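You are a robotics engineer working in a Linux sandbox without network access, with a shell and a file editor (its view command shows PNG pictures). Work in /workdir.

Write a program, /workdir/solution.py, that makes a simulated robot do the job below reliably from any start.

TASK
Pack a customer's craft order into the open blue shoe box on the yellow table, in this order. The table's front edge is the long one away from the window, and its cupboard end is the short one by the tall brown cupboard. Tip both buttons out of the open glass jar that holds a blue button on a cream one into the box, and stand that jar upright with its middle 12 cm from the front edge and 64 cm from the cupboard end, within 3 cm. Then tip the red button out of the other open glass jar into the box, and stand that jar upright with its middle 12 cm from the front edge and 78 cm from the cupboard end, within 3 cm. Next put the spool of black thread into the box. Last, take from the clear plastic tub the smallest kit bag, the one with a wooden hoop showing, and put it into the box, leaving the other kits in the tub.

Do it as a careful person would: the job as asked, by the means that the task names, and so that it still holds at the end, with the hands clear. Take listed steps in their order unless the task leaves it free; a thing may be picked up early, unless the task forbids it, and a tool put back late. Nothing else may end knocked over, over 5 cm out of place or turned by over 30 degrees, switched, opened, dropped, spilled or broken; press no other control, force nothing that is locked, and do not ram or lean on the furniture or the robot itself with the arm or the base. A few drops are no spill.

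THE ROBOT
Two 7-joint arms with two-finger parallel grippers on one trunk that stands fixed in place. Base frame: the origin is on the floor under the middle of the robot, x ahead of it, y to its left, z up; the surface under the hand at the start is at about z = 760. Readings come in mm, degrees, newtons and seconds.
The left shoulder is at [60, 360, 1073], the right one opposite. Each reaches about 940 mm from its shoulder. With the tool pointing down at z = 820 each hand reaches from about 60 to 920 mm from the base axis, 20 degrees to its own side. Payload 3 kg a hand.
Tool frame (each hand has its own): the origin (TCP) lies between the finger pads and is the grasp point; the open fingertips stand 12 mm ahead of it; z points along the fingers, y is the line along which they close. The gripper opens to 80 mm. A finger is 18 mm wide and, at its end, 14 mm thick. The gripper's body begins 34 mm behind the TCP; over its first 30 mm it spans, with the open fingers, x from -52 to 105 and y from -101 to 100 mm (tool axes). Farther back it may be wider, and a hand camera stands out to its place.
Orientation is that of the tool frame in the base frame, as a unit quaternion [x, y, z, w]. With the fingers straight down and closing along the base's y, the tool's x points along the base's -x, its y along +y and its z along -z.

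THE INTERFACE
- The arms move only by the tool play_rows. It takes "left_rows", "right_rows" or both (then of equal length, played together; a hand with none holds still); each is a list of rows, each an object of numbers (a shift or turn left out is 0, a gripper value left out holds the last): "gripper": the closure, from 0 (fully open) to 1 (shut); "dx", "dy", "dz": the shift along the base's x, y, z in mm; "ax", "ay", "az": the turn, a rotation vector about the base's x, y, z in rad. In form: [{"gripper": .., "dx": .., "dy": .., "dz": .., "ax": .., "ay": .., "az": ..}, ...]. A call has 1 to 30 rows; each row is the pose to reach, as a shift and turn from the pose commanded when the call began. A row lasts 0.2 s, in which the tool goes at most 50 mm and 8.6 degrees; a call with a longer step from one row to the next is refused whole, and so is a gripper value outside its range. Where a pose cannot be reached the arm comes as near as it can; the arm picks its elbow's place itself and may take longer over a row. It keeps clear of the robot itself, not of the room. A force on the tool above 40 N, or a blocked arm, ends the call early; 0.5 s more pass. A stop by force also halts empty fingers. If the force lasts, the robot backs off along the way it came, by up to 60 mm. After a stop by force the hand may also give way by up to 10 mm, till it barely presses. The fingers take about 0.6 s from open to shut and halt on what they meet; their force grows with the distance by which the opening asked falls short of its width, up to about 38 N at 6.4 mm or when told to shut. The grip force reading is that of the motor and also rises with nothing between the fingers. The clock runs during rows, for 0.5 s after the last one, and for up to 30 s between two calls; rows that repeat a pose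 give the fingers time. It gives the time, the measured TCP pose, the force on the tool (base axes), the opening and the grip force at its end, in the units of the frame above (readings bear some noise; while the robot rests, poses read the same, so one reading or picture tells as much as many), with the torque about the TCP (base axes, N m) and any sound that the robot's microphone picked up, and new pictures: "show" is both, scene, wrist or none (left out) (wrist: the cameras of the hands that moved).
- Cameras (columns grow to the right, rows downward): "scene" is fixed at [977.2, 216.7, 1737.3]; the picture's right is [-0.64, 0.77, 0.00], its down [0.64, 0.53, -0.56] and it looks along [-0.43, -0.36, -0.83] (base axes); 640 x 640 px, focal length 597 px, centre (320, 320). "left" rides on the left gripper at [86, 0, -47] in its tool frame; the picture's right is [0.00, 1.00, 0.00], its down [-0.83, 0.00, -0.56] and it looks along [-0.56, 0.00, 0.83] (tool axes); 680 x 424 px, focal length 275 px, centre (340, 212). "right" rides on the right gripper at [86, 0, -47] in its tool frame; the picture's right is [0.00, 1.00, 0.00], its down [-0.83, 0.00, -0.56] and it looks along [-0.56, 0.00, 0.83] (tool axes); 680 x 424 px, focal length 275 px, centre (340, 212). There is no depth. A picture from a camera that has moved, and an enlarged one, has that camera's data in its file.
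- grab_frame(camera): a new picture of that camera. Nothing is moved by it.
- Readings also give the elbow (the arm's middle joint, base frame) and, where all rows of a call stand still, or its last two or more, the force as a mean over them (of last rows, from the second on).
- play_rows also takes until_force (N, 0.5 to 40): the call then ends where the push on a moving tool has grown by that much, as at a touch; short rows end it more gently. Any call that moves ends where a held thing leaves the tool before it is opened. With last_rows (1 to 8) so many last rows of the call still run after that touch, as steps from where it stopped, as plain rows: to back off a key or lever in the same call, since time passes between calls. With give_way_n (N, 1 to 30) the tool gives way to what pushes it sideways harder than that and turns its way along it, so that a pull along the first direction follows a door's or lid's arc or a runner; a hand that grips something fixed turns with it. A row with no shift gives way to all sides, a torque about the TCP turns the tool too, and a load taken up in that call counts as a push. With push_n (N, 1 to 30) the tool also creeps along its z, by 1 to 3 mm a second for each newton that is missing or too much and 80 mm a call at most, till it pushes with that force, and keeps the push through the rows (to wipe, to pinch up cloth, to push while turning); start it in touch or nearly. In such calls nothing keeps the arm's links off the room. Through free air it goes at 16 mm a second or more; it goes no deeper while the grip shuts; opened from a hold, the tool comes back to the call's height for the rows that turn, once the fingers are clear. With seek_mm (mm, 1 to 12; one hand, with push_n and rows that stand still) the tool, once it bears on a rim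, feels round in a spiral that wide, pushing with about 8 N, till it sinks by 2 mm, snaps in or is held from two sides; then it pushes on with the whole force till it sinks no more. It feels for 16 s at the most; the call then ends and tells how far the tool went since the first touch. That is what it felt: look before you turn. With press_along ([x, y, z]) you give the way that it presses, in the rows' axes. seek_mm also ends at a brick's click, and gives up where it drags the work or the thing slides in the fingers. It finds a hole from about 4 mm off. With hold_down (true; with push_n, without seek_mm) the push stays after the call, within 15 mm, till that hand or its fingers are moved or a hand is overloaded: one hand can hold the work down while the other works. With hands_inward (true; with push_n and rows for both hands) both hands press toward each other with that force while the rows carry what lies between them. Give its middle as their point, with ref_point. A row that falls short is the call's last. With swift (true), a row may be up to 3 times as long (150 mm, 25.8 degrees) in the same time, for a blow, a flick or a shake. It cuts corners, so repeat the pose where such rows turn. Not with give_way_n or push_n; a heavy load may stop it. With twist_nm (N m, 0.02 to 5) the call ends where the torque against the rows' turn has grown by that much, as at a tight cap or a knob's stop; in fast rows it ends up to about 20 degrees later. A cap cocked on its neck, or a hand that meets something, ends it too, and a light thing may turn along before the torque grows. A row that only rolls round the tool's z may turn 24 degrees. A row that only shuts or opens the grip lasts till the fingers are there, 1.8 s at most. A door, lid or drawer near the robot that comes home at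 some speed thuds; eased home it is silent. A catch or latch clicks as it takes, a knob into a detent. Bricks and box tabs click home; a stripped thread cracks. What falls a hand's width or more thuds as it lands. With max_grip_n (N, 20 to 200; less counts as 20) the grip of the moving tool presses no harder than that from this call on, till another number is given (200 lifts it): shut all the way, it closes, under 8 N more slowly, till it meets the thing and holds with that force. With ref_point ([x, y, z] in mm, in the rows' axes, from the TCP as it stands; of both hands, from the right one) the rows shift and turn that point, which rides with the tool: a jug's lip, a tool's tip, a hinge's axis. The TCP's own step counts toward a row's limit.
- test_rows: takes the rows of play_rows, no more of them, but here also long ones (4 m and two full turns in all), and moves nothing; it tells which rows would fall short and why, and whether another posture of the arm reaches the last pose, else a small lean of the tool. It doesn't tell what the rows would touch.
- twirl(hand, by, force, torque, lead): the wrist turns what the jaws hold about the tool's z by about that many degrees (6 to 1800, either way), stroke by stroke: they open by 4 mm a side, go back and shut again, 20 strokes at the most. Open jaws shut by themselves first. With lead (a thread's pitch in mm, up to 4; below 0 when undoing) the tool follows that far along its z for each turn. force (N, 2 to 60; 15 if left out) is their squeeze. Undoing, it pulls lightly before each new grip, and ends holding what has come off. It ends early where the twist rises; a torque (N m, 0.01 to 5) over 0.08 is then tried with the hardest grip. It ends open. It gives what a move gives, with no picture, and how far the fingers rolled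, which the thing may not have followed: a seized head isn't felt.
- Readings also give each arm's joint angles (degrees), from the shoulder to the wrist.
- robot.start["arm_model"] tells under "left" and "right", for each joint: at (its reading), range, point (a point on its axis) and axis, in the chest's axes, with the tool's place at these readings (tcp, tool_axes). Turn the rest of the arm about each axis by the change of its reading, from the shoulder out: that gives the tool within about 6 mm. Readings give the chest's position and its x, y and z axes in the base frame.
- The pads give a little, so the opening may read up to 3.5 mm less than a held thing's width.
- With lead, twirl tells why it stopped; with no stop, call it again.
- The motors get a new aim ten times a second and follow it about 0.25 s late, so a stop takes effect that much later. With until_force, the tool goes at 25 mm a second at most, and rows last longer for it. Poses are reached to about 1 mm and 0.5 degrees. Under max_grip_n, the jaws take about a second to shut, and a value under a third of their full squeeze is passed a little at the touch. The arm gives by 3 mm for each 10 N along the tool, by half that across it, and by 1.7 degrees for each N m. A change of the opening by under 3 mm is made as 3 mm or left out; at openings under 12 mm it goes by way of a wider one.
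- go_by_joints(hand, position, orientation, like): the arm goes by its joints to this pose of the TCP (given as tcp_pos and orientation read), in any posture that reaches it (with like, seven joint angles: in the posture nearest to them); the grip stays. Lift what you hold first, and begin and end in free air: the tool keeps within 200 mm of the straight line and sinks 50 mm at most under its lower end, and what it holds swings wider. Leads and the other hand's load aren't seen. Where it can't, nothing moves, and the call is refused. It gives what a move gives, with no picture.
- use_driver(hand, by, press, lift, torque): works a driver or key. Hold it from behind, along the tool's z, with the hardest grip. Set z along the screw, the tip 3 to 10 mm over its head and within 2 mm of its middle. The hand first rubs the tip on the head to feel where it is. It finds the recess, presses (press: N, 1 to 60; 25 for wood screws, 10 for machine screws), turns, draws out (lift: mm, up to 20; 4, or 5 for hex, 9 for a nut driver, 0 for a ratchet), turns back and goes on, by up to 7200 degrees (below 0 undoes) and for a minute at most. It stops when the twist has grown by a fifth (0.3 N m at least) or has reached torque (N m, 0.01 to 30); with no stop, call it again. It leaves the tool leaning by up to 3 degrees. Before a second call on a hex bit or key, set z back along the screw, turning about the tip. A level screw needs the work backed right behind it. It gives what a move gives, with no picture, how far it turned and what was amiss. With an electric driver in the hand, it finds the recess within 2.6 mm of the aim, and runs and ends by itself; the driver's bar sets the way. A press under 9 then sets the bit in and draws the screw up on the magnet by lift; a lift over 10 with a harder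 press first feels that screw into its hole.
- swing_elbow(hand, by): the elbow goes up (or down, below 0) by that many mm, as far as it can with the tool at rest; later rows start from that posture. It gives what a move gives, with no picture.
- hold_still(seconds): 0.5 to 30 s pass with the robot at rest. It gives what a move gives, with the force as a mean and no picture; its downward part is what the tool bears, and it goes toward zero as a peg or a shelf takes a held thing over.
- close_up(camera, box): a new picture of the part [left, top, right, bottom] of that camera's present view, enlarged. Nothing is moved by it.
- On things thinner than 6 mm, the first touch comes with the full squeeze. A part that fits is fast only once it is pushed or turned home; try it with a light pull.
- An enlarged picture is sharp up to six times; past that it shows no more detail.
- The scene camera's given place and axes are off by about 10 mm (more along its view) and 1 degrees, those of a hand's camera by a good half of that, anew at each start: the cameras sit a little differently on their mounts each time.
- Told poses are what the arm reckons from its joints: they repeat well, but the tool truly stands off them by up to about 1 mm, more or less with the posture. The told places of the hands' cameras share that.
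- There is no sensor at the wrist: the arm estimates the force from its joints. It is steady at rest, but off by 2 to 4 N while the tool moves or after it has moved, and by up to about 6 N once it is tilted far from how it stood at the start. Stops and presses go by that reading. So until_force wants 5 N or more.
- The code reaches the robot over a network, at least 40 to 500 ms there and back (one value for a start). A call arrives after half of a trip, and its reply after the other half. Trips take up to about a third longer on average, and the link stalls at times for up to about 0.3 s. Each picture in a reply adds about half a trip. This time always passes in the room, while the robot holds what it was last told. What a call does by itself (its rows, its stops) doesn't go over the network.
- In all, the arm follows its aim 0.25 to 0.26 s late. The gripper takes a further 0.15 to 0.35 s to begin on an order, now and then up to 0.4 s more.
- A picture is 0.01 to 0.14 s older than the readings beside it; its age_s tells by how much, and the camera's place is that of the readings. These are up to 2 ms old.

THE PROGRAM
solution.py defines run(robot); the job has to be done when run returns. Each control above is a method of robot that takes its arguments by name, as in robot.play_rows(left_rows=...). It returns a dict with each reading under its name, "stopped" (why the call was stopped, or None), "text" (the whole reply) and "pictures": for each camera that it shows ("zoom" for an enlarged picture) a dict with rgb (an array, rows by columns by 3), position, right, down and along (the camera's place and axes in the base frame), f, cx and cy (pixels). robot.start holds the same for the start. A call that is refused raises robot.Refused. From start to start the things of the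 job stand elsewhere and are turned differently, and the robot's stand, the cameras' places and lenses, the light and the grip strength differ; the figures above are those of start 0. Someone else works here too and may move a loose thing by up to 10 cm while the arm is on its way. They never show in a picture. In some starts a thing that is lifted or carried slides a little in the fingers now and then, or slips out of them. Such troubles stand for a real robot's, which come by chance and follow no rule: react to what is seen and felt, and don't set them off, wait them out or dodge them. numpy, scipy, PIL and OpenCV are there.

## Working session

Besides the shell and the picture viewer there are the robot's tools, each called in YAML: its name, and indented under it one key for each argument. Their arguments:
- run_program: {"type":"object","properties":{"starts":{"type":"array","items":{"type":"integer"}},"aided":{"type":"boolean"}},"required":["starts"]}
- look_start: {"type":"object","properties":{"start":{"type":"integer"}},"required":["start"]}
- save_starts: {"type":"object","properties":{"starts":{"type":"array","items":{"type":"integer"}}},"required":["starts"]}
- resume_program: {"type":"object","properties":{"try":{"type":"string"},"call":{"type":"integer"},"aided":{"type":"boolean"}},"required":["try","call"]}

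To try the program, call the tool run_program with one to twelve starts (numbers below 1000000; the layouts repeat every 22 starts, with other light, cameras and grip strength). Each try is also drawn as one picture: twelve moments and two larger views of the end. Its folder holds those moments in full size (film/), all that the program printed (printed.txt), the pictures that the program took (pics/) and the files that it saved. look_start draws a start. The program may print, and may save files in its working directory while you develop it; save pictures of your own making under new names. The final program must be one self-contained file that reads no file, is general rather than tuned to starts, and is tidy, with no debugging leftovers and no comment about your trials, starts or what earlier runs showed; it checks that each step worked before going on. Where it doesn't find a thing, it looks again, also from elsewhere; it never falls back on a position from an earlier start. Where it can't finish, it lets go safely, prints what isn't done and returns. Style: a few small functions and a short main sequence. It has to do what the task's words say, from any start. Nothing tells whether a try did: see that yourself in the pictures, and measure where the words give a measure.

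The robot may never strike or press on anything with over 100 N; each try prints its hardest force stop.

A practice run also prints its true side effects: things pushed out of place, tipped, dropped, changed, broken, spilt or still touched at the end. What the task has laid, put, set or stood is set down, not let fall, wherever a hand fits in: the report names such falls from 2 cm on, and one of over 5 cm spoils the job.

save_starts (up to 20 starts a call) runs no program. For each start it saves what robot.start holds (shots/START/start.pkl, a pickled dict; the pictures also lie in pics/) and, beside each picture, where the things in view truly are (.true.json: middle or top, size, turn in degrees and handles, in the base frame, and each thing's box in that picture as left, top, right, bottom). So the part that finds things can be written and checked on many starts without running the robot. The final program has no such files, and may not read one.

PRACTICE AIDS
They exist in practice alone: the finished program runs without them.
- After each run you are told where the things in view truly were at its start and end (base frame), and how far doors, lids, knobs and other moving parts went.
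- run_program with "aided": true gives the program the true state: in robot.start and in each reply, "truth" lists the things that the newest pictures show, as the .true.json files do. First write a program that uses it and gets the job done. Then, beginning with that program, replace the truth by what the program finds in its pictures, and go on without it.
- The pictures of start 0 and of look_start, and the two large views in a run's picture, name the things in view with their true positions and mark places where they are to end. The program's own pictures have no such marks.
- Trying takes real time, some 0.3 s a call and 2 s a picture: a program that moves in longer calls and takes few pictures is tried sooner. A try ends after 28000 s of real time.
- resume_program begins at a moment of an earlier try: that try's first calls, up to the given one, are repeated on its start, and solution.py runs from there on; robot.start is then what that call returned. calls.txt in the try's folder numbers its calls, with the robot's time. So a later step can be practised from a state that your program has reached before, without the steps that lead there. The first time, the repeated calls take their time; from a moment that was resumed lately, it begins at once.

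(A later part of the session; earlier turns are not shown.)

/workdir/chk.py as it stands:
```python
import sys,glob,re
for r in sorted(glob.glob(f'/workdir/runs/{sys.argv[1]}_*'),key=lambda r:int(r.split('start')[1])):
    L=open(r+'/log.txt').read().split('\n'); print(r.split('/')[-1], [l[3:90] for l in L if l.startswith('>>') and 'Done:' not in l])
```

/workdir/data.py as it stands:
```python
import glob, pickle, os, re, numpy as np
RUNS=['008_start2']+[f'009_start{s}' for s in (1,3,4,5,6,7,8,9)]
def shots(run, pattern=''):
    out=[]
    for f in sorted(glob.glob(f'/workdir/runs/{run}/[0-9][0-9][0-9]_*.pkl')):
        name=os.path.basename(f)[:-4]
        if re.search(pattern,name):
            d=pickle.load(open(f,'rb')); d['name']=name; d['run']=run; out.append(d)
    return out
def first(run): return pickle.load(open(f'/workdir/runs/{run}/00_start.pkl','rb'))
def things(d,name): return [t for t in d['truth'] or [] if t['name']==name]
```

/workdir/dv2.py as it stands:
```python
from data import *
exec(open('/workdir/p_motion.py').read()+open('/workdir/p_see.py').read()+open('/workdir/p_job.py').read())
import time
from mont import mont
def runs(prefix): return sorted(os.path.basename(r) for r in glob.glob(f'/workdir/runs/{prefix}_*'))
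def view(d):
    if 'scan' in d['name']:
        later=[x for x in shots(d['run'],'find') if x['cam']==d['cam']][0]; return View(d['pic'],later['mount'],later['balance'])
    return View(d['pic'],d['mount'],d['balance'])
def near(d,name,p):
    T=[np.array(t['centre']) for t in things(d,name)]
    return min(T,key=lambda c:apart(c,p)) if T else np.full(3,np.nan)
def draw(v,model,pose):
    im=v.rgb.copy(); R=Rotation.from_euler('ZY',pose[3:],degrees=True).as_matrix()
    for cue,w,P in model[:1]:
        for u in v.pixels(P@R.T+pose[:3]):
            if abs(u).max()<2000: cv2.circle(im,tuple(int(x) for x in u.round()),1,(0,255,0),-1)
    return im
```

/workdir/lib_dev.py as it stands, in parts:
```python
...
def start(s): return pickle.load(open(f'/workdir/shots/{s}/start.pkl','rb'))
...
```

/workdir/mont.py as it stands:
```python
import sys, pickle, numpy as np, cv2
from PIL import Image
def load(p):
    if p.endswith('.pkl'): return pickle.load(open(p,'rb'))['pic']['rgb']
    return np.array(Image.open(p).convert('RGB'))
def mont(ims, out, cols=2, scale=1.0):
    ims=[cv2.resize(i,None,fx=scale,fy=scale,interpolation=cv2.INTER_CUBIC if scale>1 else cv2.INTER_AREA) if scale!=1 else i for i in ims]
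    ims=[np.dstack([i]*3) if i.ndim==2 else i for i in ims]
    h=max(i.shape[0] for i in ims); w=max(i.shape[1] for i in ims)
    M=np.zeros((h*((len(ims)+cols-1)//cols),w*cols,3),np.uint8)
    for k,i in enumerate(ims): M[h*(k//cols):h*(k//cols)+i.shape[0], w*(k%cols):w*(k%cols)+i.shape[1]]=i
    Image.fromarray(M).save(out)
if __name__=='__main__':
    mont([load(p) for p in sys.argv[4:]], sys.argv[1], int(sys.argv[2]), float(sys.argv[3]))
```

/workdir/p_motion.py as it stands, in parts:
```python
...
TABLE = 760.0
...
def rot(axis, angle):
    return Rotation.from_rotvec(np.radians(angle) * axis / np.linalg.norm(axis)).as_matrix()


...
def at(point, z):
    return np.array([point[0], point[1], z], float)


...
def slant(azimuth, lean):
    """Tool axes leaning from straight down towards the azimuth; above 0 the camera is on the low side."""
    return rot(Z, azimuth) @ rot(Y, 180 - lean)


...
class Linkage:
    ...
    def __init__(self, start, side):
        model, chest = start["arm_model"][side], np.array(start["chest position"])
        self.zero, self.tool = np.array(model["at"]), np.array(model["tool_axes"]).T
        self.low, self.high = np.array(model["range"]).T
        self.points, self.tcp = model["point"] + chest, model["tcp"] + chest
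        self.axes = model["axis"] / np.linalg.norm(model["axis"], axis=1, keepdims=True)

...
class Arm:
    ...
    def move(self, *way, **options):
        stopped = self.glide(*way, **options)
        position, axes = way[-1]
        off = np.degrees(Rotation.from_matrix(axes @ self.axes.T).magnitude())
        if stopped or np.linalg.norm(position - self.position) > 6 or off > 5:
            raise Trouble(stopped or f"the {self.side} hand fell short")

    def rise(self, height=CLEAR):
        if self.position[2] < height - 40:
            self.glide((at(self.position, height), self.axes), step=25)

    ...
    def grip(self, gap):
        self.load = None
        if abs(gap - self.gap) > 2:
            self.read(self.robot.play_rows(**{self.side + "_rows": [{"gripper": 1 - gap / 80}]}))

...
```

run_program:
  starts: [27,100,101,102,103,104,105,106,107,110,111,112]
  aided: true

```text
start 27: the program ran to its end; ended at 295 s after 160 calls; force stops 0; side effects: none; picture: runs/037_start27/film.png
truly, at the start (base frame, mm): tall jam jar middle [650.0, 120.0, 804.0], turned -90.0 degrees; shoe box middle [512.0, -284.0, 818.0], turned 91.0 degrees; coat button middle [650.0, 120.0, 771.0], turned -90.0 degrees; yellow table top [550.0, 320.0, 760.0], turned -90.0 degrees; tall jam jar middle [690.0, 250.0, 804.0], turned -90.0 degrees; coat button middle [690.0, 250.0, 766.0], turned -90.0 degrees; thread spool middle [728.0, -45.0, 781.0], turned -46.0 degrees; stock shoe box top [512.0, -284.0, 764.0], turned 91.0 degrees; dream catcher kit middle [759.0, -414.0, 860.0], turned -90.0 degrees
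truly, at the end (base frame, mm): tall jam jar middle [507.0, 98.0, 804.0], turned -90.0 degrees; shoe box middle [512.0, -284.0, 818.0], turned 91.0 degrees; coat button middle [561.0, -328.0, 766.0], turned -71.0 degrees; coat button middle [555.0, -249.0, 766.0], turned -99.0 degrees; yellow table top [550.0, 320.0, 760.0], turned -90.0 degrees; tall jam jar middle [508.0, 238.0, 804.0], turned -90.0 degrees; coat button middle [589.0, -313.0, 766.0], turned 3.0 degrees; thread spool middle [537.0, -215.0, 785.0], turned -83.0 degrees; stock shoe box top [512.0, -284.0, 764.0], turned 91.0 degrees; dream catcher kit middle [511.0, -309.0, 777.0]; colouring kit middle [813.0, -383.0, 891.0], turned -91.0 degrees; scratch art kit middle [783.0, -418.0, 867.0], turned -91.0 degrees
truly, parts that move: button tin lid turns from 0 (shut) to 110 (open) degrees: -0 at the start, -0 to -0 on the way, -0 at the end
Done: finding the things
Done: emptying and standing the first jar
Done: emptying and standing the second jar
Mishap: the spool is not where it was
Done: packing the spool
Done: packing the kit

start 100: the program ran to its end; ended at 260 s after 133 calls; force stops 0; side effects: none; picture: runs/037_start100/film.png
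truly, at the start (base frame, mm): tall jam jar middle [650.0, 120.0, 804.0], turned -90.0 degrees; shoe box middle [530.0, -158.0, 818.0], turned 92.0 degrees; coat button middle [650.0, 120.0, 771.0], turned -90.0 degrees; coat button middle [650.0, 120.0, 766.0], turned -90.0 degrees; yellow table top [550.0, 320.0, 760.0], turned -90.0 degrees; tall jam jar middle [690.0, 250.0, 804.0], turned -90.0 degrees; coat button middle [690.0, 250.0, 766.0], turned -90.0 degrees; thread spool middle [717.0, 49.0, 781.0], turned 163.0 degrees; stock shoe box top [530.0, -158.0, 764.0], turned 92.0 degrees; dream catcher kit middle [759.0, -414.0, 860.0], turned -90.0 degrees; colouring kit middle [813.0, -384.0, 891.0], turned -91.0 degrees; scratch art kit middle [783.0, -418.0, 867.0], turned -91.0 degrees; lolly stick kit middle [829.0, -420.0, 871.0], turned -89.0 degrees; navy fabric pack middle [763.0, -168.0, 773.0], turned -85.0 degrees
truly, at the end (base frame, mm): tall jam jar middle [505.0, 97.0, 804.0], turned -90.0 degrees; shoe box middle [530.0, -158.0, 818.0], turned 92.0 degrees; coat button middle [609.0, -164.0, 766.0], turned -63.0 degrees; coat button middle [519.0, -151.0, 766.0], turned -100.0 degrees; yellow table top [550.0, 320.0, 760.0], turned -90.0 degrees; tall jam jar middle [505.0, 238.0, 804.0], turned -90.0 degrees; coat button middle [562.0, -179.0, 766.0], turned -16.0 degrees; thread spool middle [556.0, -87.0, 785.0], turned -172.0 degrees; stock shoe box top [530.0, -158.0, 764.0], turned 92.0 degrees; dream catcher kit middle [534.0, -192.0, 776.0]; colouring kit middle [813.0, -383.0, 891.0], turned -91.0 degrees; scratch art kit middle [783.0, -418.0, 867.0], turned -91.0 degrees
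truly, parts that move: button tin lid turns from 0 (shut) to 110 (open) degrees: -0 at the start, -0 to -0 on the way, -0 at the end
Done: finding the things
Done: emptying and standing the first jar
Done: emptying and standing the second jar
Done: packing the spool
Done: packing the kit

start 101: the program ran to its end; ended at 299 s after 133 calls; force stops 0; side effects: none; picture: runs/037_start101/film.png
truly, at the start (base frame, mm): tall jam jar middle [650.0, 170.0, 804.0], turned -90.0 degrees; shoe box middle [530.0, -130.0, 818.0], turned -90.0 degrees; coat button middle [650.0, 170.0, 771.0], turned -90.0 degrees; coat button middle [650.0, 170.0, 766.0], turned -90.0 degrees; yellow table top [550.0, 370.0, 760.0], turned -90.0 degrees; tall jam jar middle [690.0, 300.0, 804.0], turned -90.0 degrees; coat button middle [690.0, 300.0, 766.0], turned -90.0 degrees; thread spool middle [773.0, 79.0, 781.0], turned -102.0 degrees; stock shoe box top [530.0, -130.0, 764.0], turned -90.0 degrees; dream catcher kit middle [759.0, -364.0, 860.0], turned -90.0 degrees; colouring kit middle [813.0, -334.0, 891.0], turned -91.0 degrees; scratch art kit middle [783.0, -368.0, 867.0], turned -91.0 degrees; navy fabric pack middle [763.0, -118.0, 773.0], turned -85.0 degrees; lolly stick kit middle [829.0, -370.0, 871.0], turned -89.0 degrees
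truly, at the end (base frame, mm): tall jam jar middle [503.0, 145.0, 804.0], turned -90.0 degrees; shoe box middle [530.0, -130.0, 818.0], turned -90.0 degrees; coat button middle [604.0, -160.0, 766.0], turned -107.0 degrees; coat button middle [576.0, -169.0, 766.0], turned -21.0 degrees; yellow table top [550.0, 370.0, 760.0], turned -90.0 degrees; tall jam jar middle [503.0, 286.0, 804.0], turned -90.0 degrees; coat button middle [575.0, -150.0, 771.0], turned -123.0 degrees; thread spool middle [561.0, -67.0, 785.0], turned -81.0 degrees; stock shoe box top [530.0, -130.0, 764.0], turned -90.0 degrees; dream catcher kit middle [520.0, -162.0, 776.0]; scratch art kit middle [783.0, -368.0, 867.0], turned -91.0 degrees; colouring kit middle [813.0, -333.0, 891.0], turned -91.0 degrees
truly, parts that move: button tin lid turns from 0 (shut) to 110 (open) degrees: -0 at the start, -0 to -0 on the way, -0 at the end
Done: finding the things
Done: emptying and standing the first jar
Done: emptying and standing the second jar
Done: packing the spool
Done: packing the kit

start 102: the program ran to its end; ended at 273 s after 133 calls; force stops 0; side effects: none; picture: runs/037_start102/film.png
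truly, at the start (base frame, mm): tall jam jar middle [650.0, 220.0, 804.0], turned -90.0 degrees; shoe box middle [530.0, -80.0, 818.0], turned -90.0 degrees; coat button middle [650.0, 220.0, 771.0], turned -90.0 degrees; yellow table top [550.0, 420.0, 760.0], turned -90.0 degrees; tall jam jar middle [690.0, 350.0, 804.0], turned -90.0 degrees; coat button middle [690.0, 350.0, 766.0], turned -90.0 degrees; thread spool middle [711.0, 78.0, 781.0], turned -134.0 degrees; stock shoe box top [530.0, -80.0, 764.0], turned -90.0 degrees; dream catcher kit middle [759.0, -314.0, 860.0], turned -90.0 degrees
truly, at the end (base frame, mm): tall jam jar middle [503.0, 198.0, 804.0], turned -90.0 degrees; shoe box middle [530.0, -80.0, 818.0], turned -90.0 degrees; coat button middle [569.0, -127.0, 766.0], turned -71.0 degrees; coat button middle [603.0, -146.0, 766.0], turned -98.0 degrees; yellow table top [550.0, 420.0, 760.0], turned -90.0 degrees; tall jam jar middle [504.0, 337.0, 804.0], turned -90.0 degrees; coat button middle [591.0, -68.0, 766.0], turned -95.0 degrees; thread spool middle [560.0, -23.0, 785.0], turned -7.0 degrees; stock shoe box top [530.0, -80.0, 764.0], turned -90.0 degrees; dream catcher kit middle [538.0, -121.0, 781.0]; scratch art kit middle [784.0, -318.0, 867.0], turned -91.0 degrees; colouring kit middle [813.0, -283.0, 891.0], turned -91.0 degrees
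truly, parts that move: left stock cupboard door turns from 0 (shut) to 92 (open) degrees: 0 at the start, 0 to 0 on the way, 0 at the end; kitchen scale tare button slides from 0 (shut) to 2 (open) mm: -0 at the start, -0 to -0 on the way, -0 at the end
Done: finding the things
Done: emptying and standing the first jar
Done: emptying and standing the second jar
Done: packing the spool
Done: packing the kit

start 103: the program ran to its end; ended at 253 s after 133 calls; force stops 0; side effects: none; picture: runs/037_start103/film.png
truly, at the start (base frame, mm): tall jam jar middle [650.0, 220.0, 804.0], turned -90.0 degrees; shoe box middle [530.0, -80.0, 818.0], turned -90.0 degrees; coat button middle [650.0, 220.0, 771.0], turned -90.0 degrees; yellow table top [550.0, 420.0, 760.0], turned -90.0 degrees; tall jam jar middle [690.0, 350.0, 804.0], turned -90.0 degrees; coat button middle [690.0, 350.0, 766.0], turned -90.0 degrees; thread spool middle [766.0, 118.0, 781.0], turned -132.0 degrees; stock shoe box top [530.0, -80.0, 764.0], turned -90.0 degrees; dream catcher kit middle [759.0, -314.0, 860.0], turned -90.0 degrees
truly, at the end (base frame, mm): tall jam jar middle [505.0, 197.0, 804.0], turned -90.0 degrees; shoe box middle [530.0, -80.0, 818.0], turned -90.0 degrees; coat button middle [570.0, -98.0, 766.0], turned 15.0 degrees; coat button middle [600.0, -113.0, 766.0], turned -55.0 degrees; tall jam jar middle [506.0, 337.0, 804.0], turned -90.0 degrees; coat button middle [584.0, -80.0, 770.0], turned -124.0 degrees; thread spool middle [560.0, -11.0, 785.0], turned -113.0 degrees; stock shoe box top [530.0, -80.0, 764.0], turned -90.0 degrees; dream catcher kit middle [540.0, -110.0, 776.0]; scratch art kit middle [784.0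, -318.0, 867.0], turned -91.0 degrees; colouring kit middle [813.0, -283.0, 891.0], turned -91.0 degrees
truly, parts that move: left stock cupboard door turns from 0 (shut) to 92 (open) degrees: 0 at the start, 0 to 0 on the way, 0 at the end; kitchen scale tare button slides from 0 (shut) to 2 (open) mm: -0 at the start, -0 to -0 on the way, -0 at the end; button tin lid turns from 0 (shut) to 110 (open) degrees: -0 at the start, -0 to -0 on the way, -0 at the end
Done: finding the things
Done: emptying and standing the first jar
Done: emptying and standing the second jar
Done: packing the spool
Done: packing the kit

start 104: the program ran to its end; ended at 273 s after 133 calls; force stops 0; side effects: none; picture: runs/037_start104/film.png
truly, at the start (base frame, mm): tall jam jar middle [650.0, 170.0, 804.0], turned -90.0 degrees; shoe box middle [530.0, -130.0, 818.0], turned -90.0 degrees; coat button middle [650.0, 170.0, 771.0], turned -90.0 degrees; yellow table top [550.0, 370.0, 760.0], turned -90.0 degrees; tall jam jar middle [690.0, 300.0, 804.0], turned -90.0 degrees; coat button middle [690.0, 300.0, 766.0], turned -90.0 degrees; thread spool middle [703.0, 10.0, 781.0], turned 47.0 degrees; stock shoe box top [530.0, -130.0, 764.0], turned -90.0 degrees; dream catcher kit middle [759.0, -364.0, 860.0], turned -90.0 degrees; colouring kit middle [813.0, -334.0, 891.0], turned -91.0 degrees
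truly, at the end (base frame, mm): tall jam jar middle [506.0, 147.0, 804.0], turned -90.0 degrees; shoe box middle [530.0, -130.0, 818.0], turned -90.0 degrees; coat button middle [568.0, -159.0, 766.0], turned 77.0 degrees; coat button middle [545.0, -199.0, 766.0], turned -84.0 degrees; yellow table top [550.0, 370.0, 760.0], turned -90.0 degrees; tall jam jar middle [506.0, 286.0, 804.0], turned -90.0 degrees; coat button middle [489.0, -4.0, 766.0], turned -84.0 degrees; thread spool middle [557.0, -72.0, 785.0], turned -135.0 degrees; stock shoe box top [530.0, -130.0, 764.0], turned -90.0 degrees; dream catcher kit middle [527.0, -169.0, 776.0]; scratch art kit middle [783.0, -368.0, 867.0], turned -91.0 degrees; colouring kit middle [813.0, -333.0, 891.0], turned -91.0 degrees
Done: finding the things
Done: emptying and standing the first jar
Done: emptying and standing the second jar
Done: packing the spool
Done: packing the kit

start 105: the program ran to its end; ended at 281 s after 148 calls; force stops 0; side effects: none; picture: runs/037_start105/film.png
truly, at the start (base frame, mm): tall jam jar middle [650.0, 220.0, 804.0], turned -90.0 degrees; shoe box middle [530.0, -80.0, 818.0], turned -90.0 degrees; coat button middle [650.0, 220.0, 771.0], turned -90.0 degrees; coat button middle [650.0, 220.0, 766.0], turned -90.0 degrees; yellow table top [550.0, 420.0, 760.0], turned -90.0 degrees; tall jam jar middle [690.0, 350.0, 804.0], turned -90.0 degrees; coat button middle [690.0, 350.0, 766.0], turned -90.0 degrees; thread spool middle [699.0, 51.0, 781.0], turned -148.0 degrees; stock shoe box top [530.0, -80.0, 764.0], turned -90.0 degrees; dream catcher kit middle [759.0, -314.0, 860.0], turned -90.0 degrees; colouring kit middle [813.0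, -284.0, 891.0], turned -91.0 degrees; scratch art kit middle [784.0, -318.0, 867.0], turned -91.0 degrees
truly, at the end (base frame, mm): tall jam jar middle [506.0, 196.0, 804.0], turned -90.0 degrees; shoe box middle [530.0, -80.0, 818.0], turned -90.0 degrees; coat button middle [553.0, -111.0, 766.0], turned 129.0 degrees; coat button middle [512.0, -10.0, 766.0], turned 93.0 degrees; tall jam jar middle [506.0, 337.0, 804.0], turned -90.0 degrees; coat button middle [554.0, -34.0, 766.0], turned -67.0 degrees; thread spool middle [557.0, -8.0, 788.0], turned 26.0 degrees; stock shoe box top [530.0, -80.0, 764.0], turned -90.0 degrees; dream catcher kit middle [529.0, -105.0, 776.0]; scratch art kit middle [783.0, -318.0, 867.0], turned -91.0 degrees; colouring kit middle [813.0, -283.0, 891.0], turned -91.0 degrees
truly, parts that move: left stock cupboard door turns from 0 (shut) to 92 (open) degrees: 0 at the start, 0 to 0 on the way, 0 at the end
Done: finding the things
Done: emptying and standing the first jar
Done: emptying and standing the second jar
Done: packing the spool
Done: packing the kit

start 106: the program ran to its end; ended at 262 s after 133 calls; force stops 0; side effects: none; picture: runs/037_start106/film.png
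truly, at the start (base frame, mm): tall jam jar middle [700.0, 220.0, 804.0], turned -90.0 degrees; shoe box middle [580.0, -80.0, 818.0], turned -90.0 degrees; coat button middle [700.0, 220.0, 771.0], turned -90.0 degrees; yellow table top [600.0, 420.0, 760.0], turned -90.0 degrees; tall jam jar middle [740.0, 350.0, 804.0], turned -90.0 degrees; coat button middle [740.0, 350.0, 766.0], turned -90.0 degrees; thread spool middle [741.0, 51.0, 781.0], turned -22.0 degrees; stock shoe box top [580.0, -80.0, 764.0], turned -90.0 degrees; dream catcher kit middle [809.0, -314.0, 860.0], turned -90.0 degrees
truly, at the end (base frame, mm): tall jam jar middle [553.0, 201.0, 804.0], turned -90.0 degrees; shoe box middle [580.0, -80.0, 818.0], turned -90.0 degrees; coat button middle [611.0, -112.0, 766.0], turned 98.0 degrees; coat button middle [658.0, -98.0, 766.0], turned 137.0 degrees; yellow table top [600.0, 420.0, 760.0], turned -90.0 degrees; tall jam jar middle [554.0, 340.0, 804.0], turned -90.0 degrees; coat button middle [618.0, -131.0, 771.0], turned 151.0 degrees; thread spool middle [604.0, 9.0, 778.0], turned 168.0 degrees; stock shoe box top [580.0, -80.0, 764.0], turned -90.0 degrees; dream catcher kit middle [592.0, -135.0, 776.0]
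truly, parts that move: left stock cupboard door turns from 0 (shut) to 92 (open) degrees: 0 at the start, 0 to 0 on the way, 0 at the end
Done: finding the things
Done: emptying and standing the first jar
Done: emptying and standing the second jar
Done: packing the spool
Done: packing the kit

start 107: the program ran to its end; ended at 259 s after 141 calls; force stops 0; side effects: none; picture: runs/037_start107/film.png
truly, at the start (base frame, mm): tall jam jar middle [650.0, 170.0, 804.0], turned -90.0 degrees; shoe box middle [530.0, -130.0, 818.0], turned -90.0 degrees; coat button middle [650.0, 170.0, 771.0], turned -90.0 degrees; yellow table top [550.0, 370.0, 760.0], turned -90.0 degrees; tall jam jar middle [690.0, 300.0, 804.0], turned -90.0 degrees; coat button middle [690.0, 300.0, 766.0], turned -90.0 degrees; thread spool middle [787.0, -8.0, 781.0], turned -101.0 degrees; stock shoe box top [530.0, -130.0, 764.0], turned -90.0 degrees; dream catcher kit middle [759.0, -364.0, 860.0], turned -90.0 degrees
truly, at the end (base frame, mm): tall jam jar middle [504.0, 147.0, 804.0], turned -91.0 degrees; shoe box middle [530.0, -130.0, 818.0], turned -90.0 degrees; coat button middle [608.0, -101.0, 766.0], turned -34.0 degrees; coat button middle [555.0, -65.0, 766.0], turned -28.0 degrees; yellow table top [550.0, 370.0, 760.0], turned -90.0 degrees; tall jam jar middle [507.0, 282.0, 804.0], turned -90.0 degrees; coat button middle [582.0, -60.0, 766.0], turned -103.0 degrees; thread spool middle [549.0, -29.0, 778.0], turned 10.0 degrees; stock shoe box top [530.0, -130.0, 764.0], turned -90.0 degrees; dream catcher kit middle [540.0, -23.0, 834.0]; scratch art kit middle [783.0, -368.0, 867.0], turned -91.0 degrees; colouring kit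 middle [813.0, -333.0, 891.0], turned -91.0 degrees
Done: finding the things
Done: emptying and standing the first jar
Done: emptying and standing the second jar
Done: packing the spool
Done: packing the kit

start 110: the program ran to its end; ended at 272 s after 132 calls; force stops 0; side effects: none; picture: runs/037_start110/film.png
truly, at the start (base frame, mm): tall jam jar middle [650.0, 120.0, 804.0], turned -90.0 degrees; shoe box middle [542.0, -140.0, 818.0], turned 83.0 degrees; coat button middle [650.0, 120.0, 771.0], turned -90.0 degrees; yellow table top [550.0, 320.0, 760.0], turned -90.0 degrees; tall jam jar middle [690.0, 250.0, 804.0], turned -90.0 degrees; coat button middle [690.0, 250.0, 766.0], turned -90.0 degrees; thread spool middle [771.0, 38.0, 781.0], turned -11.0 degrees; stock shoe box top [542.0, -140.0, 764.0], turned 83.0 degrees; dream catcher kit middle [759.0, -414.0, 860.0], turned -90.0 degrees
truly, at the end (base frame, mm): tall jam jar middle [504.0, 96.0, 804.0], turned -90.0 degrees; shoe box middle [542.0, -140.0, 818.0], turned 83.0 degrees; coat button middle [506.0, -12.0, 778.0], turned 31.0 degrees; coat button middle [550.0, -237.0, 766.0], turned -46.0 degrees; yellow table top [550.0, 320.0, 760.0], turned -90.0 degrees; tall jam jar middle [503.0, 236.0, 804.0], turned -90.0 degrees; coat button middle [552.0, -1.0, 778.0], turned -59.0 degrees; thread spool middle [582.0, -70.0, 785.0], turned 4.0 degrees; stock shoe box top [542.0, -140.0, 764.0], turned 83.0 degrees; dream catcher kit middle [534.0, -173.0, 775.0]; colouring kit middle [813.0, -383.0, 891.0], turned -91.0 degrees; scratch art kit middle [783.0, -418.0, 867.0], turned -91.0 degrees
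truly, parts that move: button tin lid turns from 0 (shut) to 110 (open) degrees: -0 at the start, -0 to -0 on the way, -0 at the end
Done: finding the things
Done: emptying and standing the first jar
Done: emptying and standing the second jar
Done: packing the spool
Done: packing the kit

start 111: the program ran to its end; ended at 254 s after 132 calls; force stops 0; side effects: none; picture: runs/037_start111/film.png
truly, at the start (base frame, mm): tall jam jar middle [600.0, 170.0, 804.0], turned -90.0 degrees; shoe box middle [480.0, -130.0, 818.0], turned -90.0 degrees; coat button middle [600.0, 170.0, 771.0], turned -90.0 degrees; coat button middle [600.0, 170.0, 766.0], turned -90.0 degrees; yellow table top [500.0, 370.0, 760.0], turned -90.0 degrees; tall jam jar middle [640.0, 300.0, 804.0], turned -90.0 degrees; coat button middle [640.0, 300.0, 766.0], turned -90.0 degrees; thread spool middle [703.0, 111.0, 781.0], turned 113.0 degrees; stock shoe box top [480.0, -130.0, 764.0], turned -90.0 degrees; dream catcher kit middle [709.0, -364.0, 860.0], turned -90.0 degrees; colouring kit middle [763.0, -334.0, 891.0], turned -91.0 degrees; scratch art kit middle [733.0, -368.0, 867.0], turned -91.0 degrees; handwritten price card middle [909.0, -403.0, 1021.0], turned -90.0 degrees; lolly stick kit middle [779.0, -370.0, 871.0], turned -89.0 degrees; navy fabric pack middle [713.0, -118.0, 773.0], turned -85.0 degrees; red fabric pack middle [825.0, -185.0, 766.0], turned -72.0 degrees
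truly, at the end (base frame, mm): tall jam jar middle [457.0, 144.0, 804.0], turned -90.0 degrees; shoe box middle [480.0, -130.0, 818.0], turned -90.0 degrees; coat button middle [533.0, -163.0, 766.0], turned -11.0 degrees; coat button middle [545.0, -197.0, 766.0], turned -37.0 degrees; yellow table top [500.0, 370.0, 760.0], turned -90.0 degrees; tall jam jar middle [457.0, 289.0, 804.0], turned -90.0 degrees; coat button middle [524.0, -129.0, 766.0], turned -61.0 degrees; thread spool middle [510.0, -75.0, 785.0], turned 134.0 degrees; stock shoe box top [480.0, -130.0, 764.0], turned -90.0 degrees; dream catcher kit middle [483.0, -170.0, 777.0]; colouring kit middle [763.0, -333.0, 891.0], turned -91.0 degrees; scratch art kit middle [733.0, -368.0, 867.0], turned -91.0 degrees; lolly stick kit middle [779.0, -370.0, 871.0], turned -89.0 degrees
truly, parts that move: left stock cupboard door turns from 0 (shut) to 92 (open) degrees: 0 at the start, 0 to 0 on the way, 0 at the end; kitchen scale tare button slides from 0 (shut) to 2 (open) mm: -0 at the start, -0 to -0 on the way, -0 at the end; button tin lid turns from 0 (shut) to 110 (open) degrees: -0 at the start, -0 to -0 on the way, -0 at the end
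Done: finding the things
Done: emptying and standing the first jar
Done: emptying and standing the second jar
Done: packing the spool
Done: packing the kit

start 112: the program ran to its end; ended at 298 s after 133 calls; force stops 0; side effects: none; picture: runs/037_start112/film.png
truly, at the start (base frame, mm): tall jam jar middle [700.0, 170.0, 804.0], turned -90.0 degrees; shoe box middle [591.0, -74.0, 818.0], turned 86.0 degrees; coat button middle [700.0, 170.0, 771.0], turned -90.0 degrees; yellow table top [600.0, 370.0, 760.0], turned -90.0 degrees; tall jam jar middle [740.0, 300.0, 804.0], turned -90.0 degrees; coat button middle [740.0, 300.0, 766.0], turned -90.0 degrees; thread spool middle [797.0, 128.0, 781.0], turned -27.0 degrees; stock shoe box top [591.0, -74.0, 764.0], turned 86.0 degrees; dream catcher kit middle [809.0, -364.0, 860.0], turned -90.0 degrees
truly, at the end (base frame, mm): tall jam jar middle [553.0, 147.0, 804.0], turned -90.0 degrees; shoe box middle [591.0, -74.0, 818.0], turned 86.0 degrees; coat button middle [664.0, -89.0, 766.0], turned -67.0 degrees; coat button middle [660.0, -144.0, 766.0], turned -178.0 degrees; yellow table top [600.0, 370.0, 760.0], turned -90.0 degrees; tall jam jar middle [553.0, 287.0, 804.0], turned -90.0 degrees; coat button middle [667.0, -117.0, 766.0], turned 17.0 degrees; thread spool middle [626.0, -2.0, 785.0], turned -11.0 degrees; stock shoe box top [591.0, -74.0, 764.0], turned 86.0 degrees; dream catcher kit middle [602.0, -103.0, 776.0]
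truly, parts that move: kitchen scale tare button slides from 0 (shut) to 2 (open) mm: -0 at the start, -0 to -0 on the way, -0 at the end; button tin lid turns from 0 (shut) to 110 (open) degrees: -0 at the start, -0 to -0 on the way, -0 at the end
Done: finding the things
Done: emptying and standing the first jar
Done: emptying and standing the second jar
Done: packing the spool
Done: packing the kit
```

```bash
cd /workdir; sed -n '/Done: packing the spool/,$p' runs/037_start107/log.txt | cut -c1-200 | sed 's/q=\[[^]]*\]//'; echo; sed -n '/Done: emptying and standing the second/,/Done: packing the spool/p' runs/037_start106/log.txt | cut -c1-200| sed 's/q=\[[^]]*\]//' | tail -16;  sed -n '/Done: emptying and standing the second/,/Done: packing the spool/p' runs/037_start107/log.txt | cut -c1-200| sed 's/q=\[[^]]*\]//' | tail -16
```

```text
>> Done: packing the spool
#99 stand_by-find go_b l t=185.9 p=[394,242,1292] Fz=-0.4 gap=60.1/0.1  
#100 stand_by-find look left
    SPOT the box [527,-132,876,90,0] s=0.82 err=[-3,-2] dyaw=-0.2
#101 find_kit-find go_b r t=190.7 p=[644,-277,982] Fz=0.0 gap=80.0/0.1  
#102 find_kit-find look right
#103 find_kit-find go_b r t=194.1 p=[628,-398,983] Fz=-0.5 gap=80.0/0.1  
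#104 find_kit-find look right
    SPOT the kit with the hoop [753,-352,836,-1,94] s=0.72 err=[-6,12]
    SPOT the kit with the hoop [773,-354,820,73,14] s=0.30 err=[14,10]
    SPOT the kit with the hoop [844,-337,785,0,0] s=0.14 err=[85,27]
#105 take_kit-tip_kit play r t=196.3 p=[628,-398,982] Fz=-0.6 gap=20.5/0.0  
#106 take_kit-tip_kit go_b r t=198.1 p=[708,-357,1006] Fz=0.7 gap=20.5/0.0  
#107 tip_kit-confirm look right
    SPOT the kit with the hoop [755,-352,833,-3,96] s=0.63 err=[-4,12]
#108 take_kit-tip_kit play r t=204.9 p=[724,-358,1006] Fz=-1.9 gap=20.5/0.1  
#109 find_kit-find go_b r t=207.4 p=[646,-276,979] Fz=-0.4 gap=20.5/0.0  
#110 find_kit-find look right kit[735,-359,859]
#111 find_kit-find go_b r t=210.8 p=[629,-397,980] Fz=0.6 gap=20.5/0.0  
#112 find_kit-find look right
    SPOT the kit with the hoop [735,-352,834,1,79] s=0.60 err=[0,7]
    SPOT the kit with the hoop [771,-349,817,89,-24] s=0.29 err=[12,15]
    SPOT the kit with the hoop [827,-333,785,0,0] s=0.08 err=[68,31]
#113 pack_kit-take_kit play r t=212.8 p=[630,-397,980] Fz=0.6 gap=60.5/0.1  
#114 pack_kit-take_kit go_b r t=214.7 p=[682,-358,1055] Fz=-1.0 gap=60.5/0.1  
#115 pack_kit-take_kit play r t=215.7 p=[705,-359,979] Fz=-0.5 gap=60.5/0.0  
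#116 pack_kit-take_kit play r t=217.4 p=[722,-357,924] Fz=0.0 gap=60.5/0.1  
#117 take_kit-seize play r t=218.8 p=[722,-357,924] Fz=-1.5 gap=1.7/35.0  
#118 pack_kit-take_kit play r t=221.1 p=[744,-358,1085] Fz=-0.2 gap=1.6/35.2  
#119 pack_kit-lay_kit play r t=224.7 p=[528,-162,1086] Fz=-0.1 gap=1.6/35.2  
#120 lay_kit-confirm look left kit[520,-155,1017]
    SPOT the box [528,-131,876,90,0] s=0.71 err=[-2,-1] dyaw=-0.3
#121 pack_kit-lay_kit play r t=231.6 p=[533,-131,822] Fz=-0.1 gap=1.7/34.9  
#122 pack_kit-lay_kit play r t=232.3 p=[533,-127,809] Fz=-0.1 gap=1.6/35.0  
#123 pack_kit-lay_kit play r t=233.7 p=[533,-127,809] Fz=-0.7 gap=49.6/0.0  
#124 pack_kit-lay_kit play r t=234.7 p=[534,-122,823] Fz=-1.4 gap=49.6/0.1  
#125 pack_kit-lay_kit play r t=235.8 p=[534,-122,823] Fz=-1.2 gap=79.6/0.1  
#126 pack_kit-lay_kit play r t=239.0 p=[533,-89,900] Fz=0.3 gap=79.6/0.1  
#127 find-rise play r t=240.3 p=[533,-89,985] Fz=-1.0 gap=79.6/0.0  
#128 pack_kit-find go_b r t=242.4 p=[496,-200,1074] Fz=-0.6 gap=79.6/0.0  
#129 pack_kit-find look right button[608,-101,766] button[555,-65,766]t180 button[582,-60,766] spool[549,-29,778]t90 kit[540,-23,834]
#130 pack_kit-find go_b r t=244.0 p=[497,-222,1074] Fz=-0.7 gap=79.6/0.1  
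#131 pack_kit-find look right
    SPOT the kit with the hoop [575,-83,840,-2,89] s=0.19 err=[35,-60]
    SPOT the kit with the hoop [569,-84,813,26,30] s=0.17 err=[29,-61]
    SPOT the kit with the hoop [546,-81,785,0,0] s=0.41 err=[6,-58]
#132 pack_kit-find go_b r t=247.4 p=[469,-152,1258] Fz=0.0 gap=79.6/0.1  
#133 pack_kit-find look right
#134 pack_kit-find go_b r t=249.2 p=[445,-203,1258] Fz=0.9 gap=79.6/0.0  
#135 pack_kit-find look right
    SPOT the kit with the hoop [569,-62,833,-19,74] s=0.19 err=[29,-39]
    SPOT the kit with the hoop [709,-132,793,63,-12] s=0.22 err=[189,23]
    SPOT the kit with the hoop [548,-47,785,0,0] s=1.00 err=[8,-24]
#136 pack_kit-find go_b r t=252.1 p=[526,-23,1079] Fz=-0.6 gap=79.6/0.0  
#137 pack_kit-find look right
#138 pack_kit-find go_b r t=253.7 p=[516,-44,1079] Fz=-0.3 gap=79.6/0.1  
#139 pack_kit-find look right
    SPOT the kit with the hoop [571,-50,836,12,100] s=0.28 err=[31,-27]
    SPOT the kit with the hoop [552,-47,820,41,-32] s=0.34 err=[12,-24]
    SPOT the kit with the hoop [550,-51,785,0,0] s=0.89 err=[10,-28]
>> Done: packing the kit
#140 run-withdraw go_b l t=256.8 p=[480,330,1180] Fz=0.5 gap=60.1/0.1  
#141 run-withdraw go_b r t=258.5 p=[480,-330,1180] Fz=-0.7 gap=79.6/0.1  

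    SPOT the box [580,-80,876,90,0] s=0.77 err=[0,0] dyaw=0.2
#88 pack_spool go_b l t=179.9 p=[608,-30,985] Fz=0.4 gap=16.1/36.0  
#89 pack_spool play l t=181.1 p=[608,-30,921] Fz=-0.1 gap=16.1/35.9  
#90 pack_spool-confirm look right spool[606,-30,917]t24
    SPOT the box [580,-74,876,89,0] s=0.73 err=[0,6] dyaw=-0.5
#91 pack_spool-set_down play l t=183.0 p=[608,-30,825] Fz=-1.2 gap=16.1/36.1  
#92 pack_spool-set_down play l t=185.4 p=[608,-30,793] Fz=-1.2 gap=16.1/35.4  stopped in row 9 (left hand): the force on the tool changed by as much as was asked; the commanded
#93 pack_spool-set_down play l t=186.9 p=[608,-30,790] Fz=0.2 gap=60.2/0.0  
#94 find-rise play l t=189.2 p=[608,-30,985] Fz=-0.7 gap=60.2/0.1  
#95 find_spool-find go_b l t=190.9 p=[521,-14,980] Fz=-1.3 gap=60.2/0.0  
#96 find_spool-find look left spool[598,-25,785]
#97 find_spool-find go_b l t=193.5 p=[564,48,979] Fz=0.5 gap=60.2/0.1  
#98 find_spool-find look left
    SPOT the spool [599,-24,781,0,0] s=0.75 err=[1,1]
    SPOT the spool [583,-21,774,159,90] s=0.57 err=[-15,4]
>> Done: packing the spool
    SPOT the box [528,-134,876,90,0] s=0.80 err=[-2,-4] dyaw=-0.5
#88 pack_spool go_b l t=170.3 p=[556,-84,985] Fz=1.2 gap=16.0/35.2  
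#89 pack_spool play l t=171.5 p=[556,-84,922] Fz=1.3 gap=16.0/34.8  
#90 pack_spool-confirm look right spool[558,-83,918]t18
    SPOT the box [531,-131,876,90,0] s=0.67 err=[1,-1] dyaw=-0.3
#91 pack_spool-set_down play l t=173.2 p=[556,-84,825] Fz=0.0 gap=16.0/35.1  
#92 pack_spool-set_down play l t=175.4 p=[557,-84,792] Fz=1.0 gap=16.0/34.9  stopped in row 9 (left hand): the force on the tool changed by as much as was asked; the commanded 
#93 pack_spool-set_down play l t=176.8 p=[557,-84,790] Fz=0.4 gap=60.1/0.0  
#94 find-rise play l t=178.9 p=[557,-84,985] Fz=0.6 gap=60.1/0.0  
#95 find_spool-find go_b l t=180.6 p=[471,-57,980] Fz=0.4 gap=60.1/0.0  
#96 find_spool-find look left spool[553,-76,785]
#97 find_spool-find go_b l t=182.9 p=[522,-2,980] Fz=0.9 gap=60.1/0.1  
#98 find_spool-find look left
    SPOT the spool [553,-77,781,0,0] s=0.75 err=[0,-1]
    SPOT the spool [536,-73,774,160,90] s=0.54 err=[-17,3]
>> Done: packing the spool
```

View /workdir/runs/037_start107/film.png

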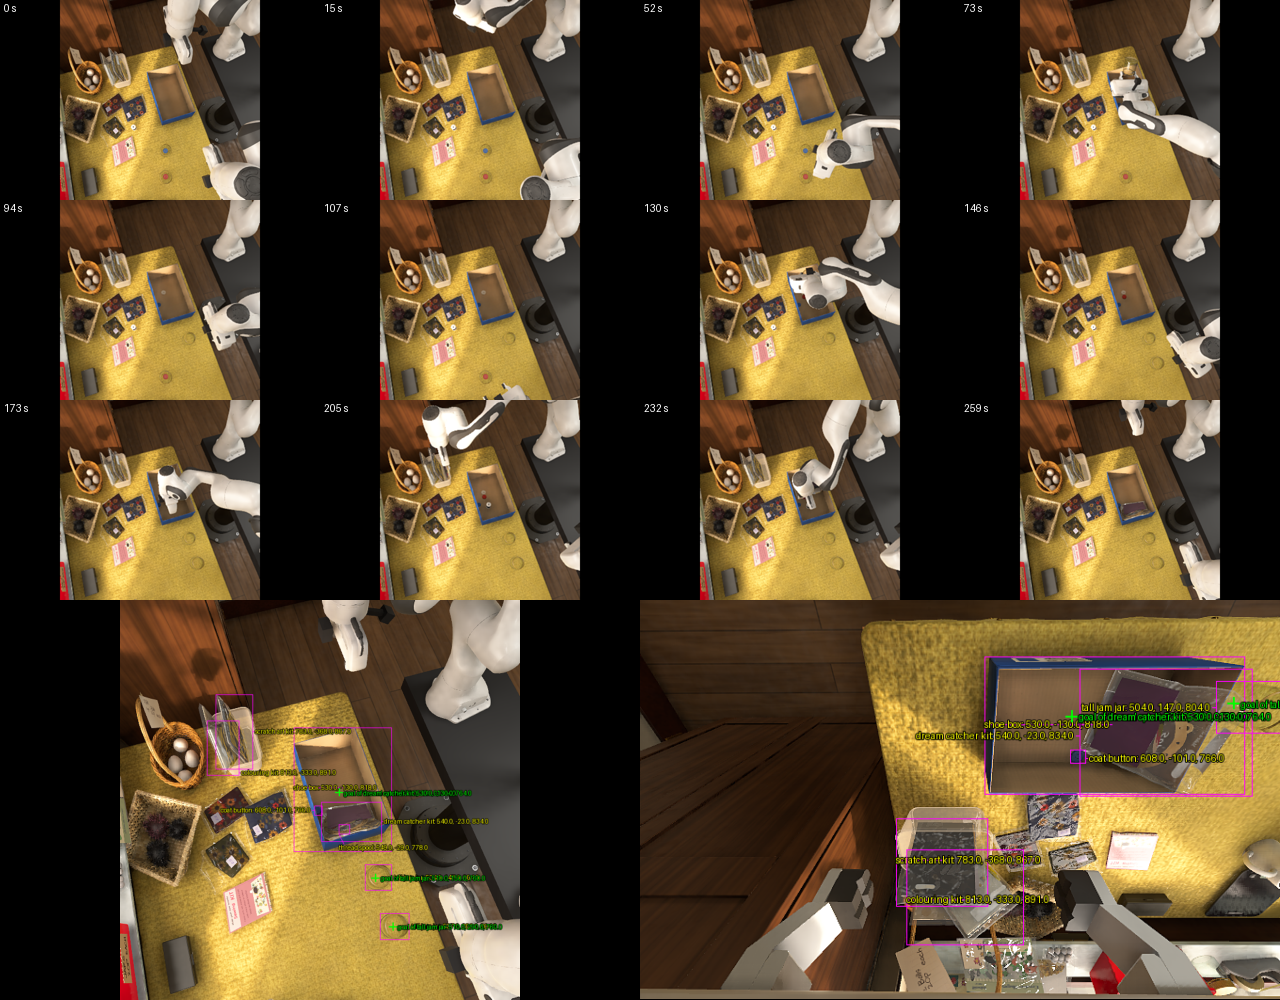

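```bash
cd /workdir; python chk.py 037; sed -n 118,128p runs/037_start107/calls.txt | cut -c1-200; python - <<'E'
from dv2 import *
S={int(d['name'][:3]):d for d in shots('037_start107','')}
mont([S[k]['pic']['rgb'] for k in (110,120,129,139)],'v/a.png',2,1)
E
```

```text
037_start27 ['Mishap: the spool is not where it was']
037_start100 []
037_start101 []
037_start102 []
037_start103 []
037_start104 []
037_start105 []
037_start106 []
037_start107 []
037_start110 []
037_start111 []
037_start112 []
118 221.1 s play_rows
119 224.7 s play_rows
120 224.8 s grab_frame
121 231.6 s play_rows
122 232.3 s play_rows
123 233.7 s play_rows
124 234.7 s play_rows
125 235.8 s play_rows
126 239.0 s play_rows
127 240.3 s play_rows
128 242.4 s go_by_joints
```

View /workdir/v/a.png

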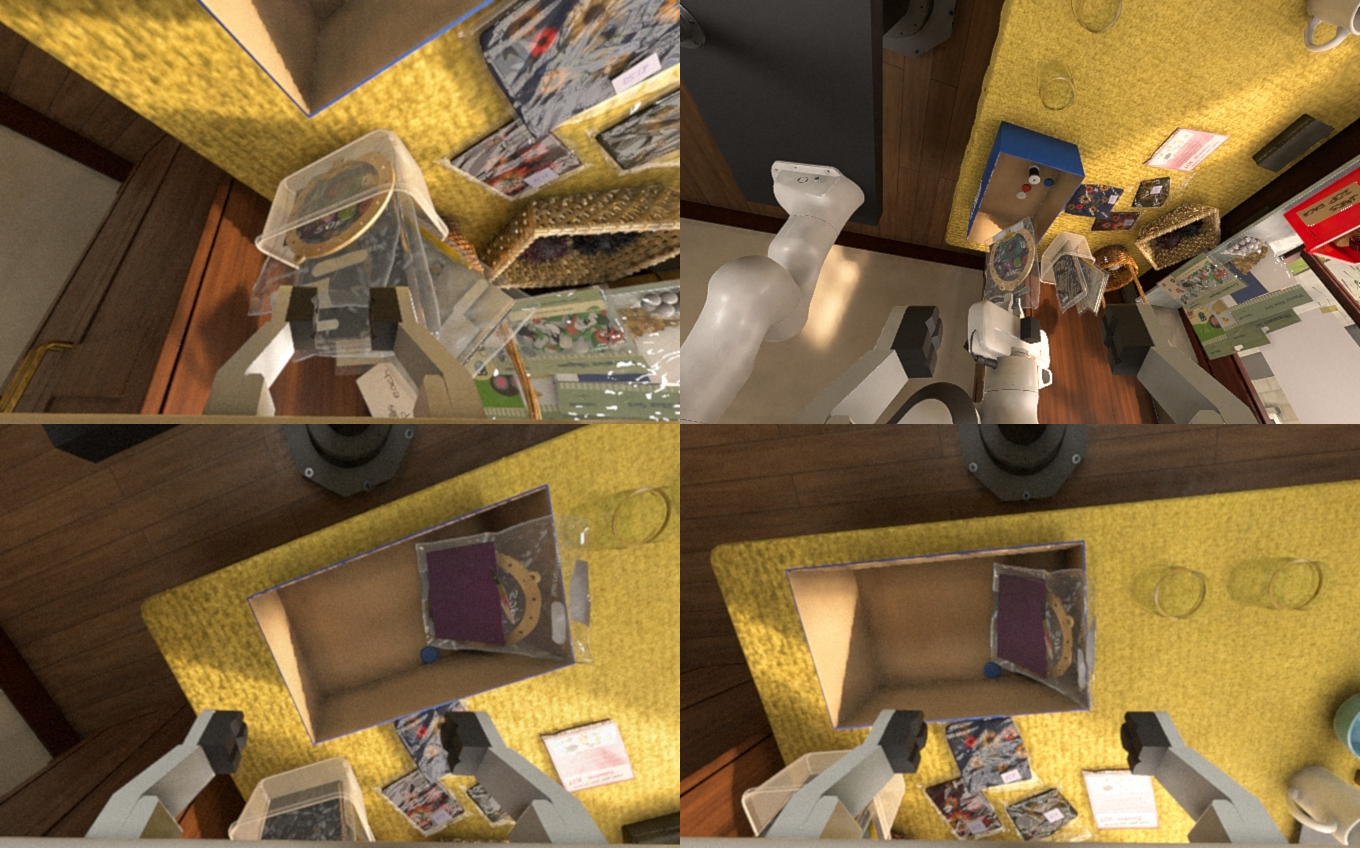

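```bash
cd /workdir; cat > e16.py <<'E'
def shot(robot, tag):
    robot.grab_frame(camera='right')
def run(robot):
    S = pickle.load(open('/workdir/runs/037_start107/00_start.pkl', 'rb')) if False else None
    robot.start.setdefault('arm_model', MODEL); robot.start.setdefault('chest position', [0, 0, 1073])
    arm = Arm(robot, 'right'); left = Arm(robot, 'left'); B = np.array([528, -131, 876, 89.7, 0])
    def pose(along, height, lean=0, trail=0, twist=0):
        position = at(B, TABLE + height) + rot(Z, B[3]) @ [along, -0.4 * lean, 0]
        return position, rot(Z, B[3] + twist) @ rot(Y, trail) @ slant(-90, -lean)
    shot(robot, 0)
    arm.grip(50); shot(robot, 1)
    arm.move(pose(10, 63, 14), step=10); shot(robot, 2)
    arm.grip(80); shot(robot, 3)
    arm.move(pose(42, 63, 14), pose(42, 63, 14), step=10); shot(robot, 4)
    arm.move(pose(42, 100, 14), step=10); shot(robot, 5)
    arm.move(pose(42, 140, 14), step=10); shot(robot, 6)
    arm.rise(); shot(robot, 7)
E
python - <<'E'
import pickle
s=pickle.load(open('/workdir/runs/037_start107/00_start.pkl','rb'))
open('/workdir/m_tmp.py','w').write('MODEL = '+repr(s['arm_model'])+'\n')
E
cat p_motion.py p_see.py p_job.py m_tmp.py e16.py p_dev.py > solution.py
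```

```text
(no output)
```

resume_program:
  try: "037_start107"
  call: 122
  aided: true

```text
start 107: the program ran to its end; ended at 242 s after 15 calls; force stops 0; side effects: none; picture: runs/038_start107/film.png
truly, at the start (base frame, mm): tall jam jar middle [650.0, 170.0, 804.0], turned -90.0 degrees; shoe box middle [530.0, -130.0, 818.0], turned -90.0 degrees; coat button middle [650.0, 170.0, 771.0], turned -90.0 degrees; yellow table top [550.0, 370.0, 760.0], turned -90.0 degrees; tall jam jar middle [690.0, 300.0, 804.0], turned -90.0 degrees; coat button middle [690.0, 300.0, 766.0], turned -90.0 degrees; thread spool middle [787.0, -8.0, 781.0], turned -101.0 degrees; stock shoe box top [530.0, -130.0, 764.0], turned -90.0 degrees; dream catcher kit middle [759.0, -364.0, 860.0], turned -90.0 degrees
truly, at the end (base frame, mm): tall jam jar middle [504.0, 147.0, 804.0], turned -91.0 degrees; shoe box middle [530.0, -130.0, 818.0], turned -90.0 degrees; coat button middle [607.0, -103.0, 766.0], turned -29.0 degrees; yellow table top [550.0, 370.0, 760.0], turned -90.0 degrees; tall jam jar middle [507.0, 282.0, 804.0], turned -90.0 degrees; coat button middle [588.0, -47.0, 766.0], turned -55.0 degrees; thread spool middle [549.0, -32.0, 778.0], turned 15.0 degrees; stock shoe box top [530.0, -130.0, 764.0], turned -90.0 degrees; dream catcher kit middle [538.0, -23.0, 834.0]; navy fabric pack middle [763.0, -118.0, 773.0], turned -85.0 degrees; colouring kit middle [813.0, -333.0, 891.0], turned -91.0 degrees; scratch art kit middle [783.0, -368.0, 867.0], turned -91.0 degrees; red fabric pack middle [875.0, -185.0, 766.0], turned -72.0 degrees; clear plastic tub middle [783.0, -367.0, 809.0], turned -90.0 degrees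; lolly stick kit middle [829.0, -370.0, 871.0], turned -89.0 degrees; olive fabric pack middle [915.0, -34.0, 766.0], turned -68.0 degrees
truly, parts that move: kitchen scale tare button slides from 0 (shut) to 2 (open) mm: -0 at the start, -0 to -0 on the way, -0 at the end
```

```bash
cd /workdir; grep -o "look.*" runs/038_start107/log.txt | cut -c1-200; python - <<'E'
from dv2 import *
S=shots('038_start107','')
mont([d['pic']['rgb'][60:424,100:580] for d in S],'v/a.png',3,1)
E
```

```text
look right jar[504,147,804] box[530,-130,818] button[607,-103,766] button[554,-172,766]t180 jar[507,282,804] button[558,-142,766] spool[553,-76,785] kit[532,-182,787]
look right button[561,-147,766] kit[533,-179,786]
look right kit[533,-169,792]
look right button[560,-141,766] kit[532,-151,791]
look right button[561,-132,766] spool[552,-61,789]t36 kit[531,-122,793]
look right button[562,-124,766] spool[550,-41,778]t90 kit[531,-109,811]
look right button[563,-110,766] kit[530,-93,836]
look right button[588,-47,766] spool[549,-32,778]t90 kit[538,-23,834]
```

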